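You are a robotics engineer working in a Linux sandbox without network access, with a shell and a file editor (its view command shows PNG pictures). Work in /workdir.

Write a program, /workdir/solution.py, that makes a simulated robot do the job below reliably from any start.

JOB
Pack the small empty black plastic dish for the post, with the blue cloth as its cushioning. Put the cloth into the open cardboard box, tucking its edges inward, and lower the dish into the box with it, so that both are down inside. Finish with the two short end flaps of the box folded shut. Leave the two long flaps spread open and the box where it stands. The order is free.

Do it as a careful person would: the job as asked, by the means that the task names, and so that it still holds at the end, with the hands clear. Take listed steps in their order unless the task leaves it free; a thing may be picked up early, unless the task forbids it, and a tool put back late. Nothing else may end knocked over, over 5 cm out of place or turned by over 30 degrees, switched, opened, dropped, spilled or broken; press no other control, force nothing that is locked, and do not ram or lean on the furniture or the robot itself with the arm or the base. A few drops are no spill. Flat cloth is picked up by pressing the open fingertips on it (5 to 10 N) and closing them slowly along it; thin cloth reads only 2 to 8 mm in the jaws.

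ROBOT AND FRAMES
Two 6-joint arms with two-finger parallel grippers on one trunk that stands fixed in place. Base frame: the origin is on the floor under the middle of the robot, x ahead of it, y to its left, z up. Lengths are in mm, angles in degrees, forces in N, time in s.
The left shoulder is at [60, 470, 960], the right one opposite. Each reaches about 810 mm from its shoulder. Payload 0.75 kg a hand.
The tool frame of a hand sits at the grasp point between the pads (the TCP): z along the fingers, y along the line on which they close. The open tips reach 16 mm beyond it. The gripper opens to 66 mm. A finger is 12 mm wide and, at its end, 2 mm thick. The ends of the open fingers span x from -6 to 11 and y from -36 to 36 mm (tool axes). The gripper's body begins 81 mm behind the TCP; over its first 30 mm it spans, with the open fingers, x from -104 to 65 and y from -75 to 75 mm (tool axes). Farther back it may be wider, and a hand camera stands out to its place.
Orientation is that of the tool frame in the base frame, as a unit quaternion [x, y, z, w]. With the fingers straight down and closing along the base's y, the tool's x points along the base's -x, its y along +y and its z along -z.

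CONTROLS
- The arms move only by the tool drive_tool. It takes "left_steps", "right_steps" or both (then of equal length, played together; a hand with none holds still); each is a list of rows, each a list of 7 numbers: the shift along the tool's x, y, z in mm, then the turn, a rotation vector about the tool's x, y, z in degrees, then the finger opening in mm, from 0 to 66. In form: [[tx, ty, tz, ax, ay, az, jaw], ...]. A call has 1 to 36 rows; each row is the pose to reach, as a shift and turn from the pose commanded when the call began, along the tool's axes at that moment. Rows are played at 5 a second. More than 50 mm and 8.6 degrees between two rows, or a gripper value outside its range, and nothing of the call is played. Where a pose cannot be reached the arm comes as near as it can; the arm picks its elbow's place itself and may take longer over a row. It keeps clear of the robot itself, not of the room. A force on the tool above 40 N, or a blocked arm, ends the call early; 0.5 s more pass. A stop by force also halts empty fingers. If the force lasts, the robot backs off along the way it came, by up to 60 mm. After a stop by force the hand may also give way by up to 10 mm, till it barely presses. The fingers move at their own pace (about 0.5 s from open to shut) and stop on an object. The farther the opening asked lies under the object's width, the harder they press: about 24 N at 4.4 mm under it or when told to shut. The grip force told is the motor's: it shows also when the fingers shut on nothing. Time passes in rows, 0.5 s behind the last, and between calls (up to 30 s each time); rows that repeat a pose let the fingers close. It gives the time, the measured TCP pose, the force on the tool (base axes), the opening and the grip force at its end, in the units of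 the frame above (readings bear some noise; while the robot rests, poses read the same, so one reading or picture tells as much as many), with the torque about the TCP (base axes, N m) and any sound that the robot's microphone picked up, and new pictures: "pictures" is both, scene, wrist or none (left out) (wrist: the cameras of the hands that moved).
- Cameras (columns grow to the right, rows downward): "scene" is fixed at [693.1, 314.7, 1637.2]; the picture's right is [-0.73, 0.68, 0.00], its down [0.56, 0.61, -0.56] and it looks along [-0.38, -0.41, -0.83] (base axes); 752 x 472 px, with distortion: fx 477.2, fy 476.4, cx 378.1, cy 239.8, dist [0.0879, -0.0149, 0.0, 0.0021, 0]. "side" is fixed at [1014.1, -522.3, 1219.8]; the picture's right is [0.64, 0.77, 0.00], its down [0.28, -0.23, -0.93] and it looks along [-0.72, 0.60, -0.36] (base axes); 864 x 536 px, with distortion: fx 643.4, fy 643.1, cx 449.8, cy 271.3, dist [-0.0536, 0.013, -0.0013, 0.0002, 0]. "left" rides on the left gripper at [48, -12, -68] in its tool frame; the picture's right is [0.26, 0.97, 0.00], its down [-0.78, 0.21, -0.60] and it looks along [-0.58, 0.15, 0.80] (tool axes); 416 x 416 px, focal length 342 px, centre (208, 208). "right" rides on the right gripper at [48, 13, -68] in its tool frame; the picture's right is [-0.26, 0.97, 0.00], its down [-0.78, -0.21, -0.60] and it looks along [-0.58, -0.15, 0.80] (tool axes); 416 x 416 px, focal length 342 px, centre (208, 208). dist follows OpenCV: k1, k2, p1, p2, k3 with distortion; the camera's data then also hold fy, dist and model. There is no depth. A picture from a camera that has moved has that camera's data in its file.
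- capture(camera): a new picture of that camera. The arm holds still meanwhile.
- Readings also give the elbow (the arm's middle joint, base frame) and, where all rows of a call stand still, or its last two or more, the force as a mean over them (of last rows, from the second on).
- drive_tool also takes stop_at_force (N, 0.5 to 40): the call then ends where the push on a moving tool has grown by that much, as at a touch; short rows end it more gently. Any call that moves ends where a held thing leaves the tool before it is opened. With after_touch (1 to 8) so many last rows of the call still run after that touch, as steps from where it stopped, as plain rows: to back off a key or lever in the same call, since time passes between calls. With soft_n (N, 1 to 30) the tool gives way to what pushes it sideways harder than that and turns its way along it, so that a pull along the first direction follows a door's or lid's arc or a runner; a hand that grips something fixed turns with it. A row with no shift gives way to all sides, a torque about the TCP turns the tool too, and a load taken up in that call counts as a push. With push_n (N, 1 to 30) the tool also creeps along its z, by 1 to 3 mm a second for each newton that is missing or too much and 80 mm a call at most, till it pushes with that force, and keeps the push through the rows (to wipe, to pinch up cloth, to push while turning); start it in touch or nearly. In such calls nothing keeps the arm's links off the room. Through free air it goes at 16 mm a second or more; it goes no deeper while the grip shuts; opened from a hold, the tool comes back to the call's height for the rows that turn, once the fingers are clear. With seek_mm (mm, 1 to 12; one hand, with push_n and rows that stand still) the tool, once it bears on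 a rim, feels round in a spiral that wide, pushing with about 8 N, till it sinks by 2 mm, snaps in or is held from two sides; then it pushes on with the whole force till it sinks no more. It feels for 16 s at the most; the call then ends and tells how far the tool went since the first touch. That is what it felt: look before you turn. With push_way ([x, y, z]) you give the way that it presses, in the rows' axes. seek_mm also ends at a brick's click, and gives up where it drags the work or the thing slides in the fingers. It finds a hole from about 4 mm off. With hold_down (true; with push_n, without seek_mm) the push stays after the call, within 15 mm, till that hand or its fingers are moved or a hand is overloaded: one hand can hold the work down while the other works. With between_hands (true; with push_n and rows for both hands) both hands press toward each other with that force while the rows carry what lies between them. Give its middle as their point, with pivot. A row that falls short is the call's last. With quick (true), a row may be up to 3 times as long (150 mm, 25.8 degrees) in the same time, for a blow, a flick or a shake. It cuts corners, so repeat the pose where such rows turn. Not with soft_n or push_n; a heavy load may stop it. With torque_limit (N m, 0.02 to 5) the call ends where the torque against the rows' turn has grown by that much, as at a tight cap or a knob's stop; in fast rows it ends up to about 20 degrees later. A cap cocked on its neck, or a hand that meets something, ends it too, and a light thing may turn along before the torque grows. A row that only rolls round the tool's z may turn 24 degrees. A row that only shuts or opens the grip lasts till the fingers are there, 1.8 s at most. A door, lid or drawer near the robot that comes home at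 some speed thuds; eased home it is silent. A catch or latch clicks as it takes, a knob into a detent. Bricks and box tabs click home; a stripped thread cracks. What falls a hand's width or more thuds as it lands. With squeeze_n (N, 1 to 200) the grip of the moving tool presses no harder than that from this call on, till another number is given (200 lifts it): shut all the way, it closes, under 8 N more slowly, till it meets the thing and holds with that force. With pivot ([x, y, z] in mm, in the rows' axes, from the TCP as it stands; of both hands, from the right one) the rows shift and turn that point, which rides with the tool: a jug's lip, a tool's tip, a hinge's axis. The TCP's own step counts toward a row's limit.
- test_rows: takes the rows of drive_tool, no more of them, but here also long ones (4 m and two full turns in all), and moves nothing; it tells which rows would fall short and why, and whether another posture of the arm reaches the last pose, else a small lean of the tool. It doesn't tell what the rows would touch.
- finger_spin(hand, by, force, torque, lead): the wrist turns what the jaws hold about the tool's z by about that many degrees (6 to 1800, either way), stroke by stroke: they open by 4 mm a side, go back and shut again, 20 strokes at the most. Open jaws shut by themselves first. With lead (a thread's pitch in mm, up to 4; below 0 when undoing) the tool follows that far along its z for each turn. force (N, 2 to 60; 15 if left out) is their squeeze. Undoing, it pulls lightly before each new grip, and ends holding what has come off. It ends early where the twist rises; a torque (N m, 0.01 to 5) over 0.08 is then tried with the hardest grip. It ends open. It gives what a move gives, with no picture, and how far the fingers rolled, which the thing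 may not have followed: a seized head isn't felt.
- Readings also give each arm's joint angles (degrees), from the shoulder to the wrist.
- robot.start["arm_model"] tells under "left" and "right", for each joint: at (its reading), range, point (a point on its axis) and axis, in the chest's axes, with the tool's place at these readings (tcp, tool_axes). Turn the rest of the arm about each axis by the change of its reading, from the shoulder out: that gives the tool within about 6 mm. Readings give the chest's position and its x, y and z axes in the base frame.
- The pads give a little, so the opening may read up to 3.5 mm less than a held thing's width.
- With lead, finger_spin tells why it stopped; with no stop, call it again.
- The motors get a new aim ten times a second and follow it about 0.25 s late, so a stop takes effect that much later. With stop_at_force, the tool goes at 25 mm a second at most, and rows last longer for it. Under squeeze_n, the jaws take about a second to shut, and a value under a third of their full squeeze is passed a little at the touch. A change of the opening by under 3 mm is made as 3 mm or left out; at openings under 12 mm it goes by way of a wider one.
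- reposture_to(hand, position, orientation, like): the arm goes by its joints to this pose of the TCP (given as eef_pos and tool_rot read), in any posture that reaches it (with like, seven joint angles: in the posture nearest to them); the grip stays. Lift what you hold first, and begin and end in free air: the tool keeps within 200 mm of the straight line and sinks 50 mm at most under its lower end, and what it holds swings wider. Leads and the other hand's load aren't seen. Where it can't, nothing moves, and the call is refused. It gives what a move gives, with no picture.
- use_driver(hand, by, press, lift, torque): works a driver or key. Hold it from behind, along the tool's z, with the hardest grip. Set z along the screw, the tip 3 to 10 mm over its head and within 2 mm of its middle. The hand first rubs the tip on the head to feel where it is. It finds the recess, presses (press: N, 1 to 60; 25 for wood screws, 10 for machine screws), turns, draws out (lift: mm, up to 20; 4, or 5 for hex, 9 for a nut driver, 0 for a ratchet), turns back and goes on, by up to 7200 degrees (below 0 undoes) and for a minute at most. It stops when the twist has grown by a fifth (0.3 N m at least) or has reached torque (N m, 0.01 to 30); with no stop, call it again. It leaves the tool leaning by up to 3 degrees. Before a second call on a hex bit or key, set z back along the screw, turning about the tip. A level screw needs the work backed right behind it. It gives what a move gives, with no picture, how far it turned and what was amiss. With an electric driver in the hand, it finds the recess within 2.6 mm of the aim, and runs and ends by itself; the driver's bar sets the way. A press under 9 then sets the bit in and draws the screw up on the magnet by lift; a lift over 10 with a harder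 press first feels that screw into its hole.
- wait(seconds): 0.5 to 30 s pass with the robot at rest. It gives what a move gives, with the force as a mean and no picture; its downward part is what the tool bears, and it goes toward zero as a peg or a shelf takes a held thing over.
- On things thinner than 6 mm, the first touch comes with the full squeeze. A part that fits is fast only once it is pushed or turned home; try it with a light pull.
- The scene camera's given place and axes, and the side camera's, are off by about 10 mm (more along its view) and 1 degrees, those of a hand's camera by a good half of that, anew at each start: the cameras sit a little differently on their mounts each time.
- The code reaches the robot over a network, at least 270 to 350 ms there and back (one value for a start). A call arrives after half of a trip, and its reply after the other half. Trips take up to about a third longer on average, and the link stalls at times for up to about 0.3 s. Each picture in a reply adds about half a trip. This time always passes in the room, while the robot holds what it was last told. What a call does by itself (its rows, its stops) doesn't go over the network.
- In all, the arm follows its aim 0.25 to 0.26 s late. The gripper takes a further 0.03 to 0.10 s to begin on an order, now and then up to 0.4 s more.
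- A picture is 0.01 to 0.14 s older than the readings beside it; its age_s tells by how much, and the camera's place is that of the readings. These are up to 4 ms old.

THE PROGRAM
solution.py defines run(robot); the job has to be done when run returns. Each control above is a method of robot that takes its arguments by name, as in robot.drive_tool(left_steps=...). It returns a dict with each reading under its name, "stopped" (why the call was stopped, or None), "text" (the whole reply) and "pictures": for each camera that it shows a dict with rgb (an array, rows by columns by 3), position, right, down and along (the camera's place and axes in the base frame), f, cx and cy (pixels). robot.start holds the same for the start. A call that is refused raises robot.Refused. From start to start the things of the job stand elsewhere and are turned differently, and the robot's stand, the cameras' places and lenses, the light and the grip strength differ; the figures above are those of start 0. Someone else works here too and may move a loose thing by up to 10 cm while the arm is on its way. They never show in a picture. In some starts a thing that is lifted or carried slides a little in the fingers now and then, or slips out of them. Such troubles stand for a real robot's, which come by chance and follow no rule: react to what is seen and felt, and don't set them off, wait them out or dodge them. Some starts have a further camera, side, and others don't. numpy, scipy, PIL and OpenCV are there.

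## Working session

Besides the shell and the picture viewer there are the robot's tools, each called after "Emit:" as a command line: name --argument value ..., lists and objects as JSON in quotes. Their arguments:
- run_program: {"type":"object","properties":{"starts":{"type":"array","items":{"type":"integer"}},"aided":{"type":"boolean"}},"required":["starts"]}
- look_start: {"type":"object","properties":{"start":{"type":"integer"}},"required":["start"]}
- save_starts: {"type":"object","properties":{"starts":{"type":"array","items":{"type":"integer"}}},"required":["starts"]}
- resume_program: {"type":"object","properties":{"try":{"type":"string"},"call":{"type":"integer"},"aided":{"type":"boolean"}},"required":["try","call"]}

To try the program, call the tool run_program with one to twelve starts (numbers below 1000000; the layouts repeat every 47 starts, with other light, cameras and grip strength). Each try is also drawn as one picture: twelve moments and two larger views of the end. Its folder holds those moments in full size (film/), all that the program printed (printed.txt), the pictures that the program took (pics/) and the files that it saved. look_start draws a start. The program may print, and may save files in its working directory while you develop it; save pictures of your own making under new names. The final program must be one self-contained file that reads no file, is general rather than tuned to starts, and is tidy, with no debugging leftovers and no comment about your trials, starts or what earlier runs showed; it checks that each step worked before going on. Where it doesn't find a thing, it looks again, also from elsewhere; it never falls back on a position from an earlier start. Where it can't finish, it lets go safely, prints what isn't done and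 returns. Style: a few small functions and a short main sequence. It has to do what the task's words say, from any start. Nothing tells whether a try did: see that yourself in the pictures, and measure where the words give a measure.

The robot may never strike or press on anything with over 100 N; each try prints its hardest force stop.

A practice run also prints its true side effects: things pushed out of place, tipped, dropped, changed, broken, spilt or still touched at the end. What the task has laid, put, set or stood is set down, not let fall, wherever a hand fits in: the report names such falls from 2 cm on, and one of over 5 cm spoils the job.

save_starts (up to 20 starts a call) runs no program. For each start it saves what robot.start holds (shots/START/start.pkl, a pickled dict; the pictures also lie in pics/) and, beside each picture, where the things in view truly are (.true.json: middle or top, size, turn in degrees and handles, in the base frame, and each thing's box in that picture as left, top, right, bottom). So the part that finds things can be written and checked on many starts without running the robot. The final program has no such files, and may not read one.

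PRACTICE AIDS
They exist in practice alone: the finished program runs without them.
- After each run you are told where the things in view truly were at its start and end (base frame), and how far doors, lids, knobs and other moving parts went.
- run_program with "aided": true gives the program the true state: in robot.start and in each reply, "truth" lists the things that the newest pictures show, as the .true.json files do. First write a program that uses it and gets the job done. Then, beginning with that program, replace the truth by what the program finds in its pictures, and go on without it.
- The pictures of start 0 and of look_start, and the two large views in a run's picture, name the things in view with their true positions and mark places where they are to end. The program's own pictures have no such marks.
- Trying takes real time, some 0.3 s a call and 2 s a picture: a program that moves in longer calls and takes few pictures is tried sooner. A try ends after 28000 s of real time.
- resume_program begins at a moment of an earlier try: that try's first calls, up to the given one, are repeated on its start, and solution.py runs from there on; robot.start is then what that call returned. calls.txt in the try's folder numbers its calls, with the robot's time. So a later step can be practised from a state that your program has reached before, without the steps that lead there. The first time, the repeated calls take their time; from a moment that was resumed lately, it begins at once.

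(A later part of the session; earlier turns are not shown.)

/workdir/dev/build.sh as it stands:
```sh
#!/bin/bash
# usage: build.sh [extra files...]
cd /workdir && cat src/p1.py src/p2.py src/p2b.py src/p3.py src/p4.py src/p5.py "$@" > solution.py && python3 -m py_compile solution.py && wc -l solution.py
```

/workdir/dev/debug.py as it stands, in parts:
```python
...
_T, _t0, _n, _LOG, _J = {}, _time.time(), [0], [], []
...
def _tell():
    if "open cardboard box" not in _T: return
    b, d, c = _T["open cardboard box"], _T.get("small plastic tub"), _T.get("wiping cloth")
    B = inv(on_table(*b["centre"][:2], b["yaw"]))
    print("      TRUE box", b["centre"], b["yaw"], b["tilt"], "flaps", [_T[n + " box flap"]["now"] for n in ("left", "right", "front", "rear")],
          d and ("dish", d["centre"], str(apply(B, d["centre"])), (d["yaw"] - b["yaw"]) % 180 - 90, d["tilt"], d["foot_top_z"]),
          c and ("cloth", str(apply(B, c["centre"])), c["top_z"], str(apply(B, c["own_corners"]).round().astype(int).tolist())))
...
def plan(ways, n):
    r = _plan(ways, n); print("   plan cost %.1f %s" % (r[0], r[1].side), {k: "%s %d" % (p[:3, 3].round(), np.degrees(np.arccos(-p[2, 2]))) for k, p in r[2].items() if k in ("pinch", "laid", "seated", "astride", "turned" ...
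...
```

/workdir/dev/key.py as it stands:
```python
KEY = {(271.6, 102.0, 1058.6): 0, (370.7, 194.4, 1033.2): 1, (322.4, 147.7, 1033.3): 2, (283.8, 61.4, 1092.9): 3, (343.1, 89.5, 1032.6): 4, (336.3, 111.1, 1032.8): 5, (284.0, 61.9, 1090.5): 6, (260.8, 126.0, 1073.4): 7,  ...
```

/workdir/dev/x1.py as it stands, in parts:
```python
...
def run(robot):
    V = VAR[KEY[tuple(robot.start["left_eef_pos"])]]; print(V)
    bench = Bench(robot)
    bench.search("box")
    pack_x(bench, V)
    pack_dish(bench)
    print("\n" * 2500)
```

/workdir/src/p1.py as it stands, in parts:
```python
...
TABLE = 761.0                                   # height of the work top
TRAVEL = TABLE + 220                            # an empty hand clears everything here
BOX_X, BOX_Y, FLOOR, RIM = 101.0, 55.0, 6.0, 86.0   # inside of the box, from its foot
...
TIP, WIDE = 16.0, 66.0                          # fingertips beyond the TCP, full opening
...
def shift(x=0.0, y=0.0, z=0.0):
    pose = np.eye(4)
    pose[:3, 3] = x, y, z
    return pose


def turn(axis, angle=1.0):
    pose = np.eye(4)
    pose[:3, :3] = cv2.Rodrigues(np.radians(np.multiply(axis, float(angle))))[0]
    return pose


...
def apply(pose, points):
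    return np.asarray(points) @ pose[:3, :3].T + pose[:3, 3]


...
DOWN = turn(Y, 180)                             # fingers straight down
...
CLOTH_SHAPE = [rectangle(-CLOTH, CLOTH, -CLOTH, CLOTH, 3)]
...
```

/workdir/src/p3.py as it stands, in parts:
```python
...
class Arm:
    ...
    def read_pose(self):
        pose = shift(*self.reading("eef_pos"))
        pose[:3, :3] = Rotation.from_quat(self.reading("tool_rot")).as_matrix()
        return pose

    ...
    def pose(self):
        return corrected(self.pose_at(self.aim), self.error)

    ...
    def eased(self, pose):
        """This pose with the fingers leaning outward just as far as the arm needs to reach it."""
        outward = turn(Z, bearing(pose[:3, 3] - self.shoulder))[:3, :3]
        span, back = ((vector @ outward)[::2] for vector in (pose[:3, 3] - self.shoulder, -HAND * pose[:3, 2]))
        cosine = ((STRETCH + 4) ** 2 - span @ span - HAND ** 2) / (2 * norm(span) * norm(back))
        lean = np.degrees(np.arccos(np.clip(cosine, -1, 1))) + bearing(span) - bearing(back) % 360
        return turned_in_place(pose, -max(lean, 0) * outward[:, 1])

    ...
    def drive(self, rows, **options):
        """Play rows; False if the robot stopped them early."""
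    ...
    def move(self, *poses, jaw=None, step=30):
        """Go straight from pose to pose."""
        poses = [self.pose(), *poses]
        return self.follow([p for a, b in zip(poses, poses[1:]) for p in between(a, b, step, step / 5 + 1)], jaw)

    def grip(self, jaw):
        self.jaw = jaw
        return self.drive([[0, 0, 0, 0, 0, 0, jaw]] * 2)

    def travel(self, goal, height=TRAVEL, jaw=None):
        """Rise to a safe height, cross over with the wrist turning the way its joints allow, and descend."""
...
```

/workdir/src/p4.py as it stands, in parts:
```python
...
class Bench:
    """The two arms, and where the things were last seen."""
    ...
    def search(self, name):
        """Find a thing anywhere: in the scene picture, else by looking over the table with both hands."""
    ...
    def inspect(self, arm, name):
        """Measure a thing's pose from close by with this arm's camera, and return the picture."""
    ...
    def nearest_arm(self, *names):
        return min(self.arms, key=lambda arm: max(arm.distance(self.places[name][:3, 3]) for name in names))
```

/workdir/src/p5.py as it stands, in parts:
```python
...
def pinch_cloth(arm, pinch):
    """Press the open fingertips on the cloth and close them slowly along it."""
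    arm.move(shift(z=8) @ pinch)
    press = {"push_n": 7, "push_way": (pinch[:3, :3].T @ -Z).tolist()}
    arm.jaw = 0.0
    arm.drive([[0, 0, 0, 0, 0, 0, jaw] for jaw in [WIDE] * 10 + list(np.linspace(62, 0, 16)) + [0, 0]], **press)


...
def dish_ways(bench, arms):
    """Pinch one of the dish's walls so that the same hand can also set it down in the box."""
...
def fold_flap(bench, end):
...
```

View /workdir/dev/m1.png

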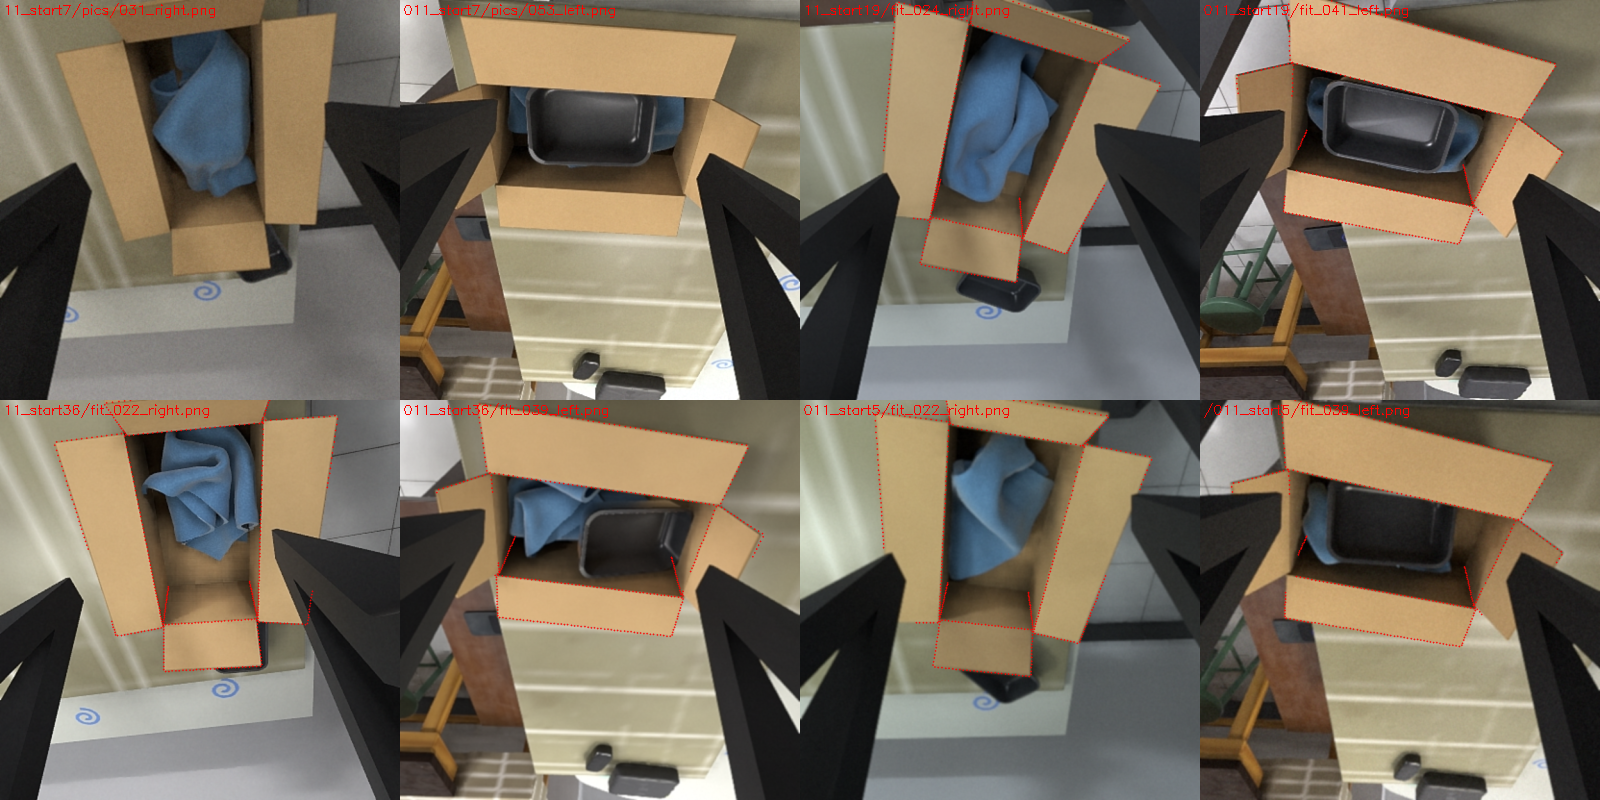

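```bash
cd /workdir; nproc; python3 - <<'E'
import cv2,glob,numpy as np
rows=[]
for s in (5,7,19,36):
    fs=sorted(glob.glob(f'runs/011_start{s}/pics/0[1-3]*_side.png')) or sorted(glob.glob(f'runs/011_start{s}/pics/0[1-3]*_scene.png'))
    print(s,[f.split('/')[-1] for f in fs])
    ims=[]
    for f in fs[:6]:
        im=cv2.imread(f); 
        b=(im[...,0].astype(int)-im[...,2]>35); 
        im=cv2.resize(im[20:460,250:600] if 'side' in f else im[60:400,250:520],(300,380)); ims.append(im)
    while len(ims)<6: ims.append(np.zeros_like(ims[0]))
    rows.append(np.hstack(ims))
cv2.imwrite('dev/m1.png',np.vstack(rows))
E
```

```text
2
5 ['016_side.png', '018_side.png', '021_side.png', '023_side.png', '025_side.png']
7 ['016_side.png', '018_side.png', '021_side.png', '023_side.png', '026_side.png', '028_side.png']
19 ['016_side.png', '018_side.png', '021_side.png', '023_side.png', '026_side.png', '028_side.png']
36 ['016_side.png', '019_side.png', '022_side.png', '025_side.png', '027_side.png']
```

View /workdir/dev/m1.png

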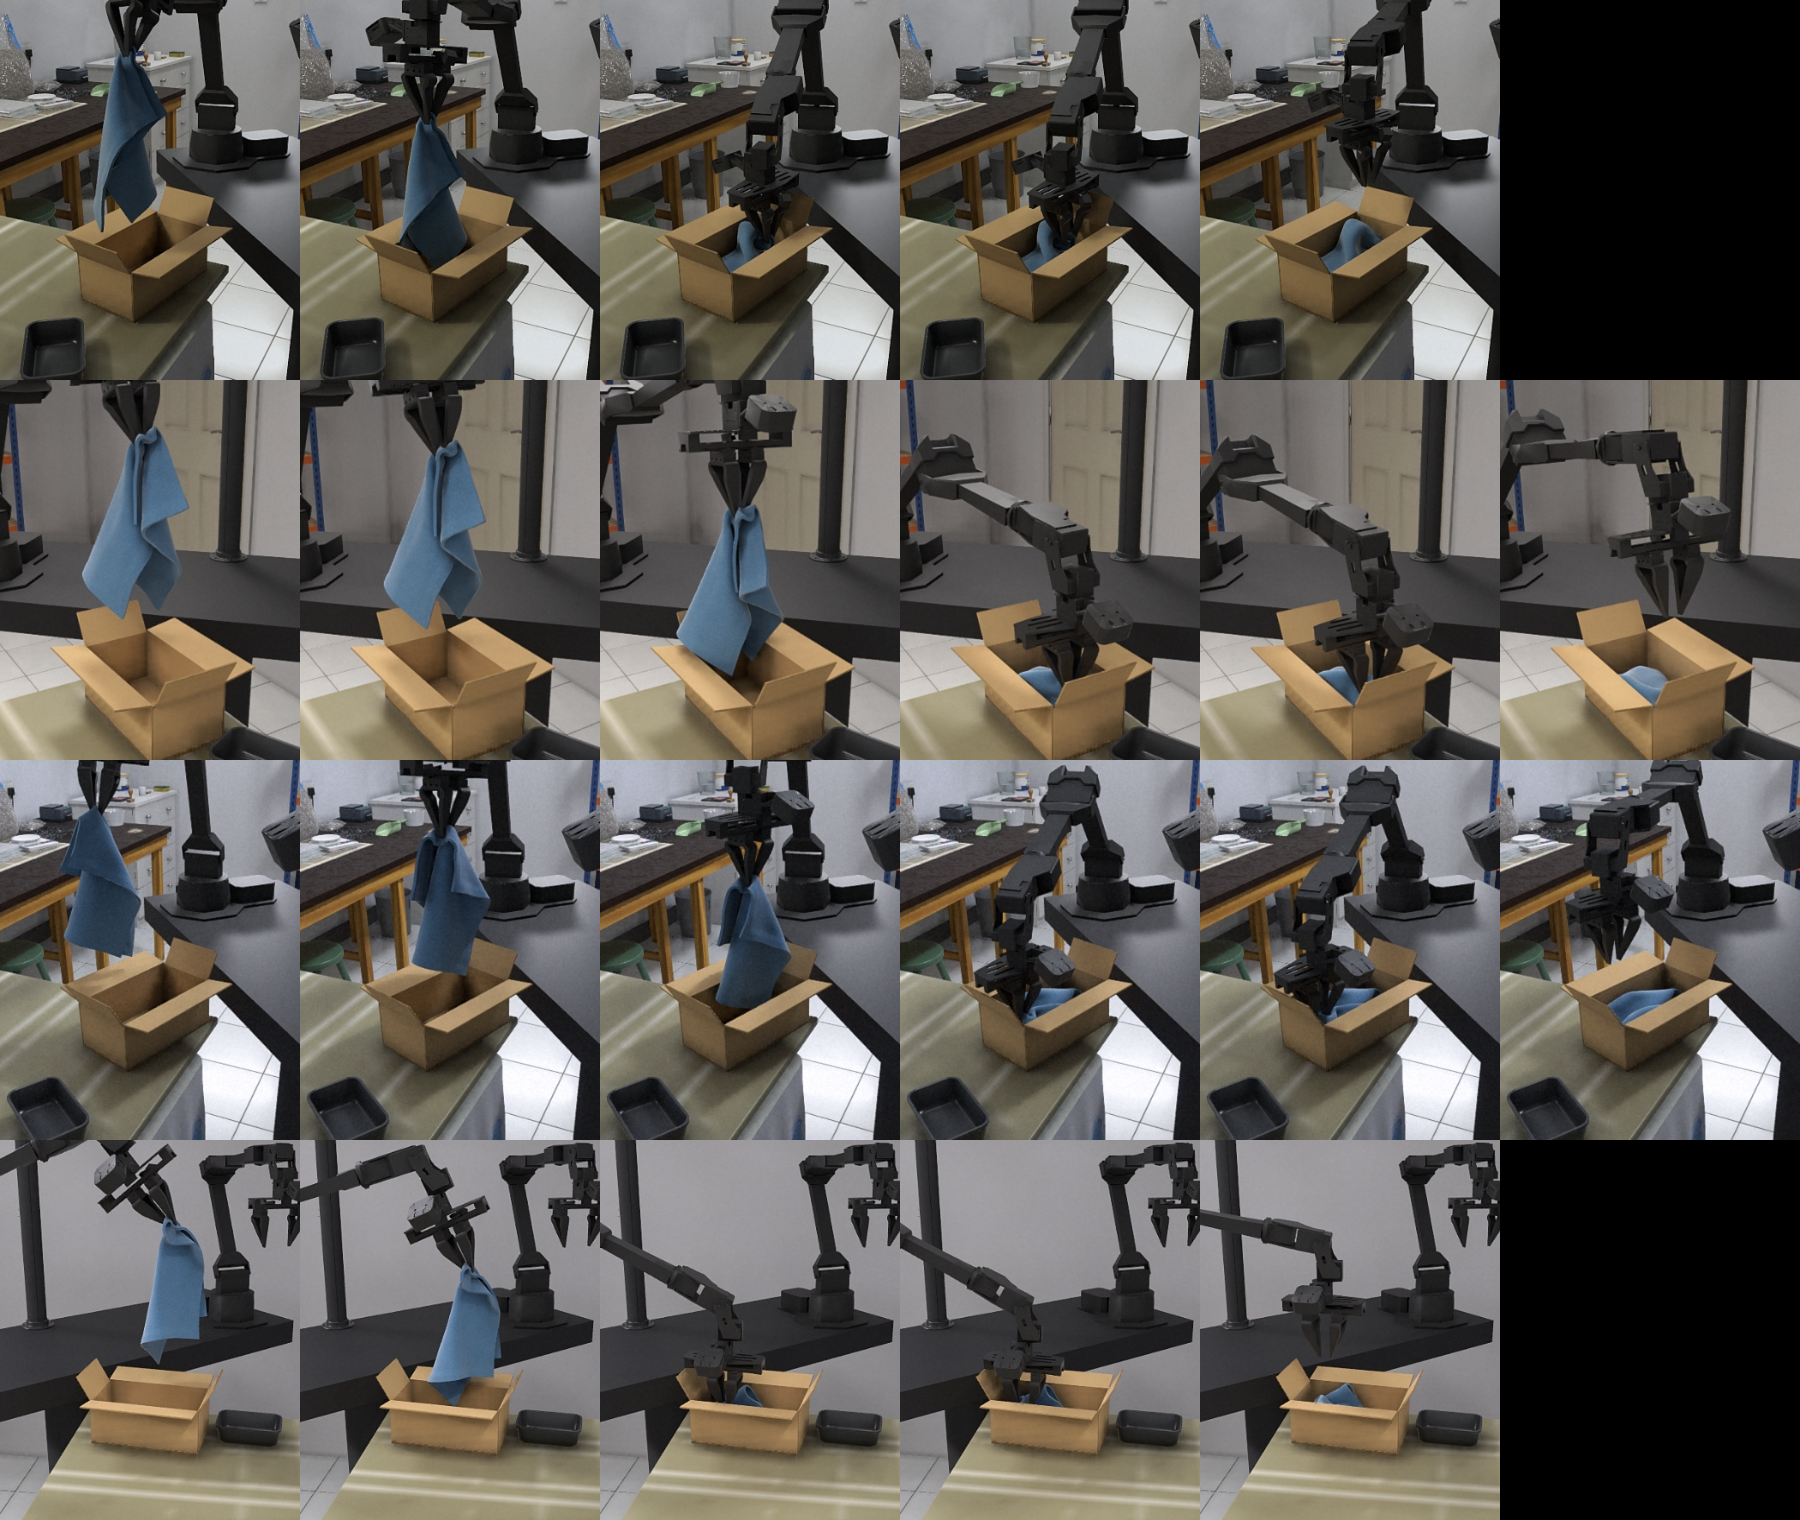

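```bash
cd /workdir; cat > dev/x2.py <<'E'


_SNAP=("lay_x", "press_x")
def hover_ok(bench, arm, name):
    view = bench.view(arm)
    _LOG.append(dict(tag=view.tag, pic=view.pic, shape=view.shape0, hand=arm.read_pose(), error=arm.error, pose=bench.places[name], hover=name, cam=view.pose, boxpose=bench.places["box"], truth=dict(_T)))
    t = _T["wiping cloth" if name == "cloth" else "small plastic tub"]
    return norm(bench.places[name][:2, 3] - t["centre"][:2]) < 28
def pack_x(bench, V):
    bench.search("cloth")
    arm = bench.nearest_arm("cloth", "box")
    bench.inspect(arm, "box")
    for _ in range(2):
        bench.inspect(arm, "cloth")
        box, cloth, obstacles = bench.places["box"], bench.places["cloth"], bench.obstacles()
        def way(edge, flip, end, x, y, lean, pitch, tilt):
            hand = turn(Z, V['ridge'] + flip) @ turn(Y, 20 * lean) @ DOWN
            pinch = cloth @ turn(Z, edge) @ shift(V['at'] + 2 * x, 8 * y, 3) @ hand @ shift(z=-TIP)
            laid = box @ turn(Z, end + V['dir']) @ shift(V['path'][-1][0], 0, V['path'][-1][1]) @ turn([15 * tilt, 15 * pitch, 0]) @ turn(Z, V['face'] + V['ridge'] + flip) @ DOWN
            return {"pinch": (pinch, WIDE, obstacles), "laid": (laid, 20, obstacles)}
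        _, _, poses = plan([(arm, partial(way, *c)) for c in product((0, 90, 180, 270), (0, 180), (0, 180))], 5)
        arm.travel(shift(z=70) @ poses["pinch"])
        if hover_ok(bench, arm, "cloth"): break
    pinch_cloth(arm, poses["pinch"])
    hang = norm(apply(cloth, CLOTH_SHAPE[0]) - apply(poses["pinch"], TIP * Z), axis=1).max()
    lay_x(bench, arm, poses["laid"], hang, V)
    bench.inspect(arm, "box")
def lay_x(bench, arm, laid, hang, V):
    box = bench.places["box"] @ turn(Z, V['dir'])
    if apply(inv(box), laid[:3, 3])[0] < 0: box = box @ turn(Z, 180)
    at = lambda x, y, z: shift(*apply(box, (x, y, z)) - laid[:3, 3]) @ laid
    g = RIM + hang - 45; x0 = V['x0']
    arm.travel(at(x0, 0, RIM + hang + 35), TABLE + RIM + hang + 60)
    if V['dir'] == 0: arm.move(at(x0, 0, g), at(x0, 60, g), at(x0, -60, g), at(x0, 0, g), at(V['path'][0][0], 0, hang + V['path'][0][1]), step=25)
    arm.move(*[at(x, 0, z if z > 40 else hang + z) for x, z in V['path']], step=20)
    arm.grip(20); arm.move(shift(z=110) @ laid)
def dish_x(bench):
    bench.search("dish")
    _, arm, _ = plan(dish_ways(bench, bench.arms), 7)
    bench.inspect(arm, "box")
    for _ in range(2):
        bench.inspect(arm, "dish")
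        _, _, poses = plan(dish_ways(bench, [arm]), 7)
        arm.travel(poses["above"], TRAVEL - 30)
        if hover_ok(bench, arm, "dish"): break
    arm.move(poses["pinch"], jaw=36, step=15)
    arm.grip(0)
    arm.move(shift(z=50) @ poses["pinch"], step=15)
    arm.travel(shift(z=130) @ poses["seated"], TRAVEL - 20)
    hover_ok(bench, arm, "dish")
    arm.move(poses["seated"], step=12)
    arm.grip(14)
    arm.move(poses["seated"] @ shift(z=-35), shift(z=60) @ poses["seated"] @ shift(z=-35), step=12)
    press_x(bench, arm)
    bench.inspect(arm, "box")
def press_x(bench, arm):
    here = arm.pose(); box = bench.places["box"]
    at = lambda z: arm.eased(shift(*apply(box, (0, 0, z + TIP)) - here[:3, 3]) @ here)
    arm.move(at(RIM + 20), jaw=0)
    arm.move(at(FLOOR + 40), step=15)
    arm.drive([[0] * 7] * 15, push_n=6, push_way=(arm.pose()[:3, :3].T @ -Z).tolist())
    arm.move(at(RIM + 20), step=8)
LONG = dict(dir=0, x0=-40, path=[(-100, 5), (-50, -25), (40, 185), (88, 125), (80, 72)])
CROSS = dict(dir=90, x0=-75, path=[(-70, 330), (-30, 260), (30, 170), (32, 75)])
VARS = [dict(LONG, at=105, ridge=0, face=0), dict(LONG, at=105, ridge=0, face=180), dict(LONG, at=85, ridge=90, face=0),
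        dict(LONG, at=85, ridge=90, face=180), dict(CROSS, at=85, ridge=90, face=180), dict(CROSS, at=85, ridge=90, face=0)]
STARTS = [1, 3, 6, 8, 9, 10, 11, 12, 13, 14, 15, 16]
def run(robot):
    V = VARS[STARTS.index(KEY[tuple(robot.start["left_eef_pos"])]) % len(VARS)]; print(V)
    bench = Bench(robot)
    try:
        bench.search("box")
        pack_x(bench, V)
        dish_x(bench)
        for end in bench.flaps:
            fold_flap(bench, end)
    finally:
        print("\n" * 2500)
E
dev/build.sh dev/key.py dev/x2.py dev/debug.py
```

```text
887 solution.py
```

Emit:
run_program --starts '[1,3,6,8,9,10,11,12,13,14,15,16]' --aided true

```text
start 1: the program ran to its end; ended at 192 s after 82 calls; force stops 0; side effects: none; picture: runs/012_start1/film.png
truly, at the start (base frame, mm): wiping cloth middle [632.0, -21.0, 764.0], its own corners [[486.0, 103.0, 764.0], [506.0, -157.0, 765.0], [768.0, -141.0, 764.0], [749.0, 119.0, 765.0]], 100% lying open; box top [372.0, -2.0, 767.0], turned -90.0 degrees; small plastic tub middle [392.0, 185.0, 780.0], turned -5.0 degrees; left box flap middle [371.0, 114.0, 870.0], turned to -30.0 degrees (shut 90.0, open -12.0); right box flap middle [373.0, -118.0, 870.0], turned to -30.0 degrees (shut 90.0, open -12.0); front box flap middle [290.0, -3.0, 854.0], turned to -80.0 degrees (shut 90.0, open -12.0); rear box flap middle [454.0, -1.0, 854.0], turned to -80.0 degrees (shut 90.0, open -12.0); open cardboard box middle [372.0, -2.0, 804.0], turned -90.0 degrees
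truly, at the end (base frame, mm): wiping cloth middle [627.0, -23.0, 764.0], its own corners [[486.0, 105.0, 764.0], [500.0, -154.0, 765.0], [757.0, -147.0, 764.0], [749.0, 113.0, 765.0]], 100% lying open; box top [372.0, -10.0, 767.0], turned -89.0 degrees; small plastic tub middle [368.0, -2.0, 786.0], turned 3.0 degrees; left box flap middle [371.0, 64.0, 848.0], turned to 90.0 degrees (shut 90.0, open -12.0); right box flap middle [372.0, -84.0, 848.0], turned to 90.0 degrees (shut 90.0, open -12.0); front box flap middle [290.0, -11.0, 854.0], turned to -80.0 degrees (shut 90.0, open -12.0); rear box flap middle [454.0, -9.0, 854.0], turned to -80.0 degrees (shut 90.0, open -12.0); open cardboard box middle [372.0, -10.0, 804.0], turned -89.0 degrees
truly, parts that move: left box flap turns from 90 (shut) to -12 (open) degrees: -30 at the start, -30 to 90 on the way, 90 at the end; right box flap turns from 90 (shut) to -12 (open) degrees: -30 at the start, -30.1 to 90 on the way, 90 at the end; front box flap turns from 90 (shut) to -12 (open) degrees: -80 at the start, -80 to -80 on the way, -80 at the end; rear box flap turns from 90 (shut) to -12 (open) degrees: -80 at the start, -80 to -80 on the way, -80 at the end

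start 3: the program ran to its end; ended at 178 s after 78 calls; force stops 0; side effects: none; picture: runs/012_start3/film.png
truly, at the start (base frame, mm): wiping cloth middle [573.0, -250.0, 764.0], its own corners [[558.0, -59.0, 764.0], [388.0, -256.0, 765.0], [585.0, -430.0, 764.0], [755.0, -234.0, 765.0]], 100% lying open; box top [419.0, -45.0, 767.0], turned -41.0 degrees; small plastic tub middle [569.0, 49.0, 780.0], turned 25.0 degrees; left box flap middle [331.0, 30.0, 870.0], turned to -30.0 degrees (shut 90.0, open -12.0); right box flap middle [506.0, -121.0, 870.0], turned to -30.0 degrees (shut 90.0, open -12.0); front box flap middle [365.0, -107.0, 854.0], turned to -80.0 degrees (shut 90.0, open -12.0); rear box flap middle [472.0, 17.0, 854.0], turned to -80.0 degrees (shut 90.0, open -12.0); open cardboard box middle [419.0, -45.0, 804.0], turned -41.0 degrees
truly, at the end (base frame, mm): wiping cloth middle [401.0, -32.0, 788.0], its own corners [[462.0, -153.0, 772.0], [427.0, -17.0, 795.0], [413.0, -71.0, 802.0], [480.0, -99.0, 770.0]], 27% lying open; box top [423.0, -50.0, 767.0], turned -43.0 degrees; small plastic tub middle [611.0, -20.0, 780.0], turned 26.0 degrees; left box flap middle [370.0, 0.0, 848.0], turned to 90.0 degrees (shut 90.0, open -12.0); right box flap middle [477.0, -101.0, 848.0], turned to 90.0 degrees (shut 90.0, open -12.0); front box flap middle [367.0, -110.0, 854.0], turned to -80.0 degrees (shut 90.0, open -12.0); rear box flap middle [480.0, 9.0, 854.0], turned to -80.0 degrees (shut 90.0, open -12.0); open cardboard box middle [423.0, -50.0, 804.0], turned -43.0 degrees
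truly, parts that move: left box flap turns from 90 (shut) to -12 (open) degrees: -30 at the start, -30.1 to 90 on the way, 90 at the end; right box flap turns from 90 (shut) to -12 (open) degrees: -30 at the start, -30.1 to 90 on the way, 90 at the end; front box flap turns from 90 (shut) to -12 (open) degrees: -80 at the start, -80 to -80 on the way, -80 at the end; rear box flap turns from 90 (shut) to -12 (open) degrees: -80 at the start, -80 to -80 on the way, -80 at the end

start 6: the program ran to its end; ended at 173 s after 76 calls; force stops 0; side effects: box was pushed out of place; picture: runs/012_start6/film.png
truly, at the start (base frame, mm): wiping cloth middle [608.0, -214.0, 764.0], its own corners [[593.0, -24.0, 764.0], [424.0, -221.0, 765.0], [620.0, -395.0, 764.0], [790.0, -198.0, 765.0]], 100% lying open; box top [418.0, -53.0, 767.0], turned -159.0 degrees; small plastic tub middle [624.0, 67.0, 780.0], turned 83.0 degrees; left box flap middle [526.0, -12.0, 870.0], turned to -30.0 degrees (shut 90.0, open -12.0); right box flap middle [310.0, -95.0, 870.0], turned to -30.0 degrees (shut 90.0, open -12.0); front box flap middle [389.0, 23.0, 854.0], turned to -80.0 degrees (shut 90.0, open -12.0); rear box flap middle [447.0, -129.0, 854.0], turned to -80.0 degrees (shut 90.0, open -12.0); open cardboard box middle [418.0, -53.0, 804.0], turned -159.0 degrees
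truly, at the end (base frame, mm): wiping cloth middle [328.0, -91.0, 790.0], its own corners [[366.0, -62.0, 770.0], [298.0, -47.0, 789.0], [299.0, -155.0, 770.0], [450.0, -69.0, 769.0]], 24% lying open; box top [369.0, -73.0, 767.0], turned -157.0 degrees; small plastic tub middle [398.0, -49.0, 800.0], turned 111.0 degrees; left box flap middle [486.0, -23.0, 850.0], turned to -80.0 degrees (shut 90.0, open -12.0); right box flap middle [301.0, -103.0, 848.0], turned to 90.0 degrees (shut 90.0, open -12.0); rear box flap middle [401.0, -149.0, 854.0], turned to -80.0 degrees (shut 90.0, open -12.0); front box flap middle [337.0, 2.0, 854.0], turned to -80.0 degrees (shut 90.0, open -12.0); open cardboard box middle [369.0, -73.0, 804.0], turned -157.0 degrees
truly, parts that move: left box flap turns from 90 (shut) to -12 (open) degrees: -30 at the start, -80 to -30 on the way, -80 at the end; right box flap turns from 90 (shut) to -12 (open) degrees: -30 at the start, -30.1 to 90 on the way, 90 at the end; front box flap turns from 90 (shut) to -12 (open) degrees: -80 at the start, -80 to -80 on the way, -80 at the end; rear box flap turns from 90 (shut) to -12 (open) degrees: -80 at the start, -80 to -80 on the way, -80 at the end

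start 8: the program ran to its end; ended at 182 s after 79 calls; force stops 0; side effects: box was pushed out of place; picture: runs/012_start8/film.png
truly, at the start (base frame, mm): wiping cloth middle [573.0, -179.0, 764.0], its own corners [[558.0, 12.0, 764.0], [388.0, -186.0, 765.0], [585.0, -360.0, 764.0], [755.0, -163.0, 765.0]], 100% lying open; box top [355.0, -30.0, 767.0], turned 51.0 degrees; small plastic tub middle [493.0, 91.0, 780.0], turned -126.0 degrees; left box flap middle [281.0, -119.0, 870.0], turned to -30.0 degrees (shut 90.0, open -12.0); right box flap middle [428.0, 60.0, 870.0], turned to -30.0 degrees (shut 90.0, open -12.0); front box flap middle [418.0, -82.0, 854.0], turned to -80.0 degrees (shut 90.0, open -12.0); rear box flap middle [292.0, 22.0, 854.0], turned to -80.0 degrees (shut 90.0, open -12.0); open cardboard box middle [355.0, -30.0, 804.0], turned 51.0 degrees
truly, at the end (base frame, mm): wiping cloth middle [389.0, 10.0, 789.0], its own corners [[443.0, 107.0, 770.0], [432.0, -17.0, 770.0], [355.0, 47.0, 773.0], [403.0, 112.0, 769.0]], 24% lying open; box top [412.0, 40.0, 767.0], turned 51.0 degrees; small plastic tub middle [442.0, 64.0, 803.0], turned -39.0 degrees; left box flap middle [332.0, -59.0, 855.0], turned to -69.3 degrees (shut 90.0, open -12.0); right box flap middle [459.0, 97.0, 848.0], turned to 90.0 degrees (shut 90.0, open -12.0); rear box flap middle [348.0, 91.0, 854.0], turned to -80.0 degrees (shut 90.0, open -12.0); front box flap middle [475.0, -12.0, 854.0], turned to -80.0 degrees (shut 90.0, open -12.0); open cardboard box middle [412.0, 40.0, 804.0], turned 51.0 degrees
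truly, parts that move: left box flap turns from 90 (shut) to -12 (open) degrees: -30 at the start, -69.3 to -30 on the way, -69.3 at the end; right box flap turns from 90 (shut) to -12 (open) degrees: -30 at the start, -30.1 to 90 on the way, 90 at the end; front box flap turns from 90 (shut) to -12 (open) degrees: -80 at the start, -80 to -80 on the way, -80 at the end; rear box flap turns from 90 (shut) to -12 (open) degrees: -80 at the start, -80 to -80 on the way, -80 at the end

start 9: the program ran to its end; ended at 173 s after 74 calls; force stops 0; side effects: none; picture: runs/012_start9/film.png
truly, at the start (base frame, mm): wiping cloth middle [608.0, -214.0, 764.0], its own corners [[593.0, -24.0, 764.0], [424.0, -221.0, 765.0], [620.0, -395.0, 764.0], [790.0, -198.0, 765.0]], 100% lying open; box top [394.0, -64.0, 767.0], turned 16.0 degrees; small plastic tub middle [623.0, 91.0, 780.0], turned -105.0 degrees; left box flap middle [283.0, -97.0, 870.0], turned to -30.0 degrees (shut 90.0, open -12.0); right box flap middle [505.0, -32.0, 870.0], turned to -30.0 degrees (shut 90.0, open -12.0); rear box flap middle [371.0, 14.0, 854.0], turned to -80.0 degrees (shut 90.0, open -12.0); front box flap middle [417.0, -143.0, 854.0], turned to -80.0 degrees (shut 90.0, open -12.0); open cardboard box middle [394.0, -64.0, 804.0], turned 16.0 degrees
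truly, at the end (base frame, mm): wiping cloth middle [395.0, -56.0, 786.0], its own corners [[397.0, -120.0, 771.0], [317.0, -96.0, 795.0], [386.0, -101.0, 777.0], [450.0, -64.0, 769.0]], 23% lying open; small plastic tub middle [434.0, -70.0, 822.0], turned -80.0 degrees; left box flap middle [327.0, -85.0, 849.0], turned to 89.3 degrees (shut 90.0, open -12.0); right box flap middle [471.0, -48.0, 850.0], turned to 86.0 degrees (shut 90.0, open -12.0); front box flap middle [419.0, -146.0, 854.0], turned to -80.0 degrees (shut 90.0, open -12.0); rear box flap middle [378.0, 13.0, 854.0], turned to -80.0 degrees (shut 90.0, open -12.0); open cardboard box middle [399.0, -67.0, 804.0], turned 14.0 degrees
truly, parts that move: left box flap turns from 90 (shut) to -12 (open) degrees: -30 at the start, -30.1 to 90 on the way, 89.3 at the end; right box flap turns from 90 (shut) to -12 (open) degrees: -30 at the start, -30.3 to 86.6 on the way, 86 at the end; rear box flap turns from 90 (shut) to -12 (open) degrees: -80 at the start, -80 to -80 on the way, -80 at the end; front box flap turns from 90 (shut) to -12 (open) degrees: -80 at the start, -80 to -80 on the way, -80 at the end

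start 10: the program ran to its end; ended at 172 s after 73 calls; force stops 0; side effects: none; picture: runs/012_start10/film.png
truly, at the start (base frame, mm): wiping cloth middle [573.0, -179.0, 764.0], its own corners [[558.0, 12.0, 764.0], [388.0, -186.0, 765.0], [585.0, -360.0, 764.0], [755.0, -163.0, 765.0]], 100% lying open; box top [379.0, 3.0, 767.0], turned 45.0 degrees; small plastic tub middle [542.0, 115.0, 780.0], turned -103.0 degrees; left box flap middle [296.0, -78.0, 870.0], turned to -30.0 degrees (shut 90.0, open -12.0); right box flap middle [462.0, 84.0, 870.0], turned to -30.0 degrees (shut 90.0, open -12.0); front box flap middle [436.0, -56.0, 854.0], turned to -80.0 degrees (shut 90.0, open -12.0); rear box flap middle [322.0, 61.0, 854.0], turned to -80.0 degrees (shut 90.0, open -12.0); open cardboard box middle [379.0, 3.0, 804.0], turned 45.0 degrees
truly, at the end (base frame, mm): wiping cloth middle [409.0, -43.0, 784.0], its own corners [[397.0, -46.0, 778.0], [441.0, -54.0, 779.0], [440.0, -65.0, 803.0], [408.0, 48.0, 797.0]], 26% lying open; box top [408.0, -30.0, 767.0], turned 48.0 degrees; small plastic tub middle [409.0, -38.0, 821.0], turned -38.0 degrees; left box flap middle [358.0, -84.0, 850.0], turned to 87.6 degrees (shut 90.0, open -12.0); right box flap middle [458.0, 25.0, 849.0], turned to 90.0 degrees (shut 90.0, open -12.0); rear box flap middle [347.0, 25.0, 854.0], turned to -80.0 degrees (shut 90.0, open -12.0); front box flap middle [469.0, -84.0, 854.0], turned to -80.0 degrees (shut 90.0, open -12.0); open cardboard box middle [408.0, -30.0, 804.0], turned 48.0 degrees
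truly, parts that move: left box flap turns from 90 (shut) to -12 (open) degrees: -30 at the start, -30.1 to 90 on the way, 87.6 at the end; right box flap turns from 90 (shut) to -12 (open) degrees: -30 at the start, -30.1 to 90 on the way, 90 at the end; front box flap turns from 90 (shut) to -12 (open) degrees: -80 at the start, -80 to -80 on the way, -80 at the end; rear box flap turns from 90 (shut) to -12 (open) degrees: -80 at the start, -80 to -80 on the way, -80 at the end

start 11: the program ran to its end; ended at 176 s after 80 calls; force stops 11, the hardest at 40 N; side effects: none; picture: runs/012_start11/film.png
truly, at the start (base frame, mm): wiping cloth middle [573.0, -179.0, 764.0], its own corners [[558.0, 12.0, 764.0], [388.0, -186.0, 765.0], [585.0, -360.0, 764.0], [755.0, -163.0, 765.0]], 100% lying open; box top [375.0, -23.0, 767.0], turned -131.0 degrees; small plastic tub middle [500.0, 153.0, 780.0], turned 150.0 degrees; left box flap middle [451.0, 65.0, 870.0], turned to -30.0 degrees (shut 90.0, open -12.0); right box flap middle [299.0, -110.0, 870.0], turned to -30.0 degrees (shut 90.0, open -12.0); front box flap middle [313.0, 31.0, 854.0], turned to -80.0 degrees (shut 90.0, open -12.0); rear box flap middle [437.0, -76.0, 854.0], turned to -80.0 degrees (shut 90.0, open -12.0); open cardboard box middle [375.0, -23.0, 804.0], turned -131.0 degrees
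truly, at the end (base frame, mm): wiping cloth middle [378.0, -37.0, 786.0], its own corners [[409.0, -28.0, 770.0], [296.0, -45.0, 771.0], [318.0, -91.0, 809.0], [444.0, -25.0, 770.0]], 28% lying open; box top [381.0, -19.0, 767.0], turned -129.0 degrees; small plastic tub middle [381.0, -8.0, 808.0], turned 140.0 degrees; left box flap middle [456.0, 73.0, 868.0], turned to -37.5 degrees (shut 90.0, open -12.0); right box flap middle [334.0, -78.0, 855.0], turned to 76.4 degrees (shut 90.0, open -12.0); front box flap middle [317.0, 32.0, 854.0], turned to -80.0 degrees (shut 90.0, open -12.0); rear box flap middle [445.0, -71.0, 854.0], turned to -80.0 degrees (shut 90.0, open -12.0); open cardboard box middle [381.0, -19.0, 804.0], turned -129.0 degrees
truly, parts that move: left box flap turns from 90 (shut) to -12 (open) degrees: -30 at the start, -37.5 to -30 on the way, -37.5 at the end; right box flap turns from 90 (shut) to -12 (open) degrees: -30 at the start, -30.1 to 76.4 on the way, 76.4 at the end; front box flap turns from 90 (shut) to -12 (open) degrees: -80 at the start, -80 to -80 on the way, -80 at the end; rear box flap turns from 90 (shut) to -12 (open) degrees: -80 at the start, -80 to -80 on the way, -80 at the end

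start 12: the program ran to its end; ended at 170 s after 76 calls; force stops 0; side effects: none; picture: runs/012_start12/film.png
truly, at the start (base frame, mm): wiping cloth middle [682.0, 128.0, 764.0], its own corners [[536.0, 253.0, 764.0], [556.0, -7.0, 765.0], [818.0, 9.0, 764.0], [799.0, 268.0, 765.0]], 100% lying open; box top [421.0, 74.0, 767.0], turned 105.0 degrees; small plastic tub middle [530.0, 338.0, 780.0], turned -1.0 degrees; left box flap middle [450.0, -38.0, 870.0], turned to -30.0 degrees (shut 90.0, open -12.0); right box flap middle [392.0, 186.0, 870.0], turned to -30.0 degrees (shut 90.0, open -12.0); rear box flap middle [342.0, 53.0, 854.0], turned to -80.0 degrees (shut 90.0, open -12.0); front box flap middle [500.0, 95.0, 854.0], turned to -80.0 degrees (shut 90.0, open -12.0); open cardboard box middle [421.0, 74.0, 804.0], turned 105.0 degrees
truly, at the end (base frame, mm): wiping cloth middle [680.0, 128.0, 764.0], its own corners [[537.0, 251.0, 764.0], [556.0, -8.0, 765.0], [818.0, 11.0, 764.0], [792.0, 269.0, 765.0]], 100% lying open; box top [418.0, 65.0, 767.0], turned 99.0 degrees; small plastic tub middle [412.0, 63.0, 786.0], turned -172.0 degrees; left box flap middle [429.0, -8.0, 848.0], turned to 90.0 degrees (shut 90.0, open -12.0); right box flap middle [406.0, 138.0, 848.0], turned to 90.0 degrees (shut 90.0, open -12.0); rear box flap middle [337.0, 52.0, 854.0], turned to -80.0 degrees (shut 90.0, open -12.0); front box flap middle [499.0, 78.0, 854.0], turned to -80.0 degrees (shut 90.0, open -12.0); open cardboard box middle [418.0, 65.0, 804.0], turned 99.0 degrees
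truly, parts that move: left box flap turns from 90 (shut) to -12 (open) degrees: -30 at the start, -30 to 90 on the way, 90 at the end; right box flap turns from 90 (shut) to -12 (open) degrees: -30 at the start, -30 to 90 on the way, 90 at the end; rear box flap turns from 90 (shut) to -12 (open) degrees: -80 at the start, -80 to -80 on the way, -80 at the end; front box flap turns from 90 (shut) to -12 (open) degrees: -80 at the start, -80 to -80 on the way, -80 at the end

start 13: the program ran to its end; ended at 176 s after 76 calls; force stops 0; side effects: none; picture: runs/012_start13/film.png
truly, at the start (base frame, mm): wiping cloth middle [608.0, -214.0, 764.0], its own corners [[593.0, -24.0, 764.0], [424.0, -221.0, 765.0], [620.0, -395.0, 764.0], [790.0, -198.0, 765.0]], 100% lying open; box top [419.0, -31.0, 767.0], turned -152.0 degrees; small plastic tub middle [595.0, 116.0, 780.0], turned 133.0 degrees; left box flap middle [521.0, 23.0, 870.0], turned to -30.0 degrees (shut 90.0, open -12.0); right box flap middle [316.0, -85.0, 870.0], turned to -30.0 degrees (shut 90.0, open -12.0); front box flap middle [380.0, 41.0, 854.0], turned to -80.0 degrees (shut 90.0, open -12.0); rear box flap middle [457.0, -103.0, 854.0], turned to -80.0 degrees (shut 90.0, open -12.0); open cardboard box middle [419.0, -31.0, 804.0], turned -152.0 degrees
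truly, at the end (base frame, mm): wiping cloth middle [371.0, -61.0, 785.0], its own corners [[440.0, -44.0, 775.0], [304.0, -63.0, 771.0], [315.0, -62.0, 815.0], [488.0, 3.0, 770.0]], 26% lying open; box top [402.0, -40.0, 767.0], turned -153.0 degrees; small plastic tub middle [389.0, -46.0, 816.0], turned 114.0 degrees; left box flap middle [513.0, 15.0, 862.0], turned to -54.3 degrees (shut 90.0, open -12.0); right box flap middle [288.0, -98.0, 850.0], turned to -80.0 degrees (shut 90.0, open -12.0); rear box flap middle [439.0, -113.0, 854.0], turned to -80.0 degrees (shut 90.0, open -12.0); front box flap middle [365.0, 33.0, 854.0], turned to -80.0 degrees (shut 90.0, open -12.0); open cardboard box middle [402.0, -40.0, 804.0], turned -153.0 degrees
truly, parts that move: left box flap turns from 90 (shut) to -12 (open) degrees: -30 at the start, -54.3 to -30 on the way, -54.3 at the end; right box flap turns from 90 (shut) to -12 (open) degrees: -30 at the start, -80 to -30 on the way, -80 at the end; front box flap turns from 90 (shut) to -12 (open) degrees: -80 at the start, -80 to -80 on the way, -80 at the end; rear box flap turns from 90 (shut) to -12 (open) degrees: -80 at the start, -80 to -80 on the way, -80 at the end

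start 14: the program ran to its end; ended at 160 s after 74 calls; force stops 0; side effects: box was pushed out of place; picture: runs/012_start14/film.png
truly, at the start (base frame, mm): wiping cloth middle [732.0, 78.0, 764.0], its own corners [[586.0, 203.0, 764.0], [606.0, -57.0, 765.0], [868.0, -41.0, 764.0], [849.0, 218.0, 765.0]], 100% lying open; box top [474.0, 41.0, 767.0], turned 62.0 degrees; small plastic tub middle [573.0, 284.0, 780.0], turned -101.0 degrees; left box flap middle [420.0, -62.0, 870.0], turned to -30.0 degrees (shut 90.0, open -12.0); right box flap middle [528.0, 144.0, 870.0], turned to -30.0 degrees (shut 90.0, open -12.0); rear box flap middle [401.0, 79.0, 854.0], turned to -80.0 degrees (shut 90.0, open -12.0); front box flap middle [547.0, 3.0, 854.0], turned to -80.0 degrees (shut 90.0, open -12.0); open cardboard box middle [474.0, 41.0, 804.0], turned 62.0 degrees
truly, at the end (base frame, mm): wiping cloth middle [733.0, 88.0, 764.0], its own corners [[592.0, 218.0, 764.0], [603.0, -42.0, 765.0], [864.0, -37.0, 764.0], [854.0, 223.0, 765.0]], 100% lying open; box top [453.0, -6.0, 767.0], turned 60.0 degrees; small plastic tub middle [453.0, -2.0, 786.0], turned 149.0 degrees; left box flap middle [416.0, -70.0, 848.0], turned to 90.0 degrees (shut 90.0, open -12.0); right box flap middle [518.0, 104.0, 850.0], turned to -80.0 degrees (shut 90.0, open -12.0); rear box flap middle [383.0, 35.0, 854.0], turned to -80.0 degrees (shut 90.0, open -12.0); front box flap middle [524.0, -48.0, 854.0], turned to -80.0 degrees (shut 90.0, open -12.0); open cardboard box middle [453.0, -6.0, 804.0], turned 60.0 degrees
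truly, parts that move: left box flap turns from 90 (shut) to -12 (open) degrees: -30 at the start, -30.1 to 90 on the way, 90 at the end; right box flap turns from 90 (shut) to -12 (open) degrees: -30 at the start, -80 to -30 on the way, -80 at the end; rear box flap turns from 90 (shut) to -12 (open) degrees: -80 at the start, -80 to -80 on the way, -80 at the end; front box flap turns from 90 (shut) to -12 (open) degrees: -80 at the start, -80 to -80 on the way, -80 at the end

start 15: the program ran to its end; ended at 169 s after 74 calls; force stops 0; side effects: none; picture: runs/012_start15/film.png
truly, at the start (base frame, mm): wiping cloth middle [644.0, -250.0, 764.0], its own corners [[629.0, -59.0, 764.0], [459.0, -256.0, 765.0], [656.0, -430.0, 764.0], [826.0, -234.0, 765.0]], 100% lying open; box top [429.0, -88.0, 767.0], turned -123.0 degrees; small plastic tub middle [610.0, 83.0, 780.0], turned -178.0 degrees; left box flap middle [492.0, 9.0, 870.0], turned to -30.0 degrees (shut 90.0, open -12.0); right box flap middle [365.0, -184.0, 870.0], turned to -30.0 degrees (shut 90.0, open -12.0); rear box flap middle [497.0, -133.0, 854.0], turned to -80.0 degrees (shut 90.0, open -12.0); front box flap middle [360.0, -43.0, 854.0], turned to -80.0 degrees (shut 90.0, open -12.0); open cardboard box middle [429.0, -88.0, 804.0], turned -123.0 degrees
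truly, at the end (base frame, mm): wiping cloth middle [421.0, -71.0, 787.0], its own corners [[448.0, -135.0, 770.0], [396.0, -113.0, 774.0], [484.0, -82.0, 776.0], [497.0, -25.0, 772.0]], 23% lying open; box top [437.0, -65.0, 767.0], turned -123.0 degrees; small plastic tub middle [436.0, -90.0, 821.0], turned 150.0 degrees; left box flap middle [478.0, -3.0, 848.0], turned to 90.0 degrees (shut 90.0, open -12.0); right box flap middle [397.0, -127.0, 850.0], turned to 87.2 degrees (shut 90.0, open -12.0); front box flap middle [369.0, -20.0, 854.0], turned to -80.0 degrees (shut 90.0, open -12.0); rear box flap middle [506.0, -109.0, 854.0], turned to -80.0 degrees (shut 90.0, open -12.0); open cardboard box middle [437.0, -65.0, 804.0], turned -123.0 degrees
truly, parts that move: left box flap turns from 90 (shut) to -12 (open) degrees: -30 at the start, -30.2 to 90 on the way, 90 at the end; right box flap turns from 90 (shut) to -12 (open) degrees: -30 at the start, -30.1 to 90 on the way, 87.2 at the end; rear box flap turns from 90 (shut) to -12 (open) degrees: -80 at the start, -80 to -80 on the way, -80 at the end; front box flap turns from 90 (shut) to -12 (open) degrees: -80 at the start, -80 to -80 on the way, -80 at the end

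start 16: the program ran to its end; ended at 178 s after 74 calls; force stops 0; side effects: none; picture: runs/012_start16/film.png
truly, at the start (base frame, mm): wiping cloth middle [573.0, -179.0, 764.0], its own corners [[558.0, 12.0, 764.0], [388.0, -186.0, 765.0], [585.0, -360.0, 764.0], [755.0, -163.0, 765.0]], 100% lying open; box top [422.0, -12.0, 767.0], turned 44.0 degrees; small plastic tub middle [614.0, 69.0, 780.0], turned 47.0 degrees; left box flap middle [339.0, -92.0, 870.0], turned to -30.0 degrees (shut 90.0, open -12.0); right box flap middle [505.0, 68.0, 870.0], turned to -30.0 degrees (shut 90.0, open -12.0); rear box flap middle [365.0, 47.0, 854.0], turned to -80.0 degrees (shut 90.0, open -12.0); front box flap middle [479.0, -71.0, 854.0], turned to -80.0 degrees (shut 90.0, open -12.0); open cardboard box middle [422.0, -12.0, 804.0], turned 44.0 degrees
truly, at the end (base frame, mm): wiping cloth middle [428.0, 18.0, 786.0], its own corners [[487.0, 55.0, 769.0], [503.0, 56.0, 792.0], [350.0, -34.0, 789.0], [436.0, -42.0, 773.0]], 22% lying open; small plastic tub middle [464.0, 15.0, 820.0], turned 127.0 degrees; left box flap middle [376.0, -43.0, 854.0], turned to 78.3 degrees (shut 90.0, open -12.0); right box flap middle [491.0, 53.0, 854.0], turned to 79.1 degrees (shut 90.0, open -12.0); rear box flap middle [381.0, 67.0, 854.0], turned to -80.0 degrees (shut 90.0, open -12.0); front box flap middle [486.0, -58.0, 854.0], turned to -80.0 degrees (shut 90.0, open -12.0); open cardboard box middle [434.0, 5.0, 804.0], turned 40.0 degrees
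truly, parts that move: left box flap turns from 90 (shut) to -12 (open) degrees: -30 at the start, -30.1 to 78.3 on the way, 78.3 at the end; right box flap turns from 90 (shut) to -12 (open) degrees: -30 at the start, -30.5 to 79.1 on the way, 79.1 at the end; rear box flap turns from 90 (shut) to -12 (open) degrees: -80 at the start, -80 to -80 on the way, -80 at the end; front box flap turns from 90 (shut) to -12 (open) degrees: -80 at the start, -80 to -80 on the way, -80 at the end
```

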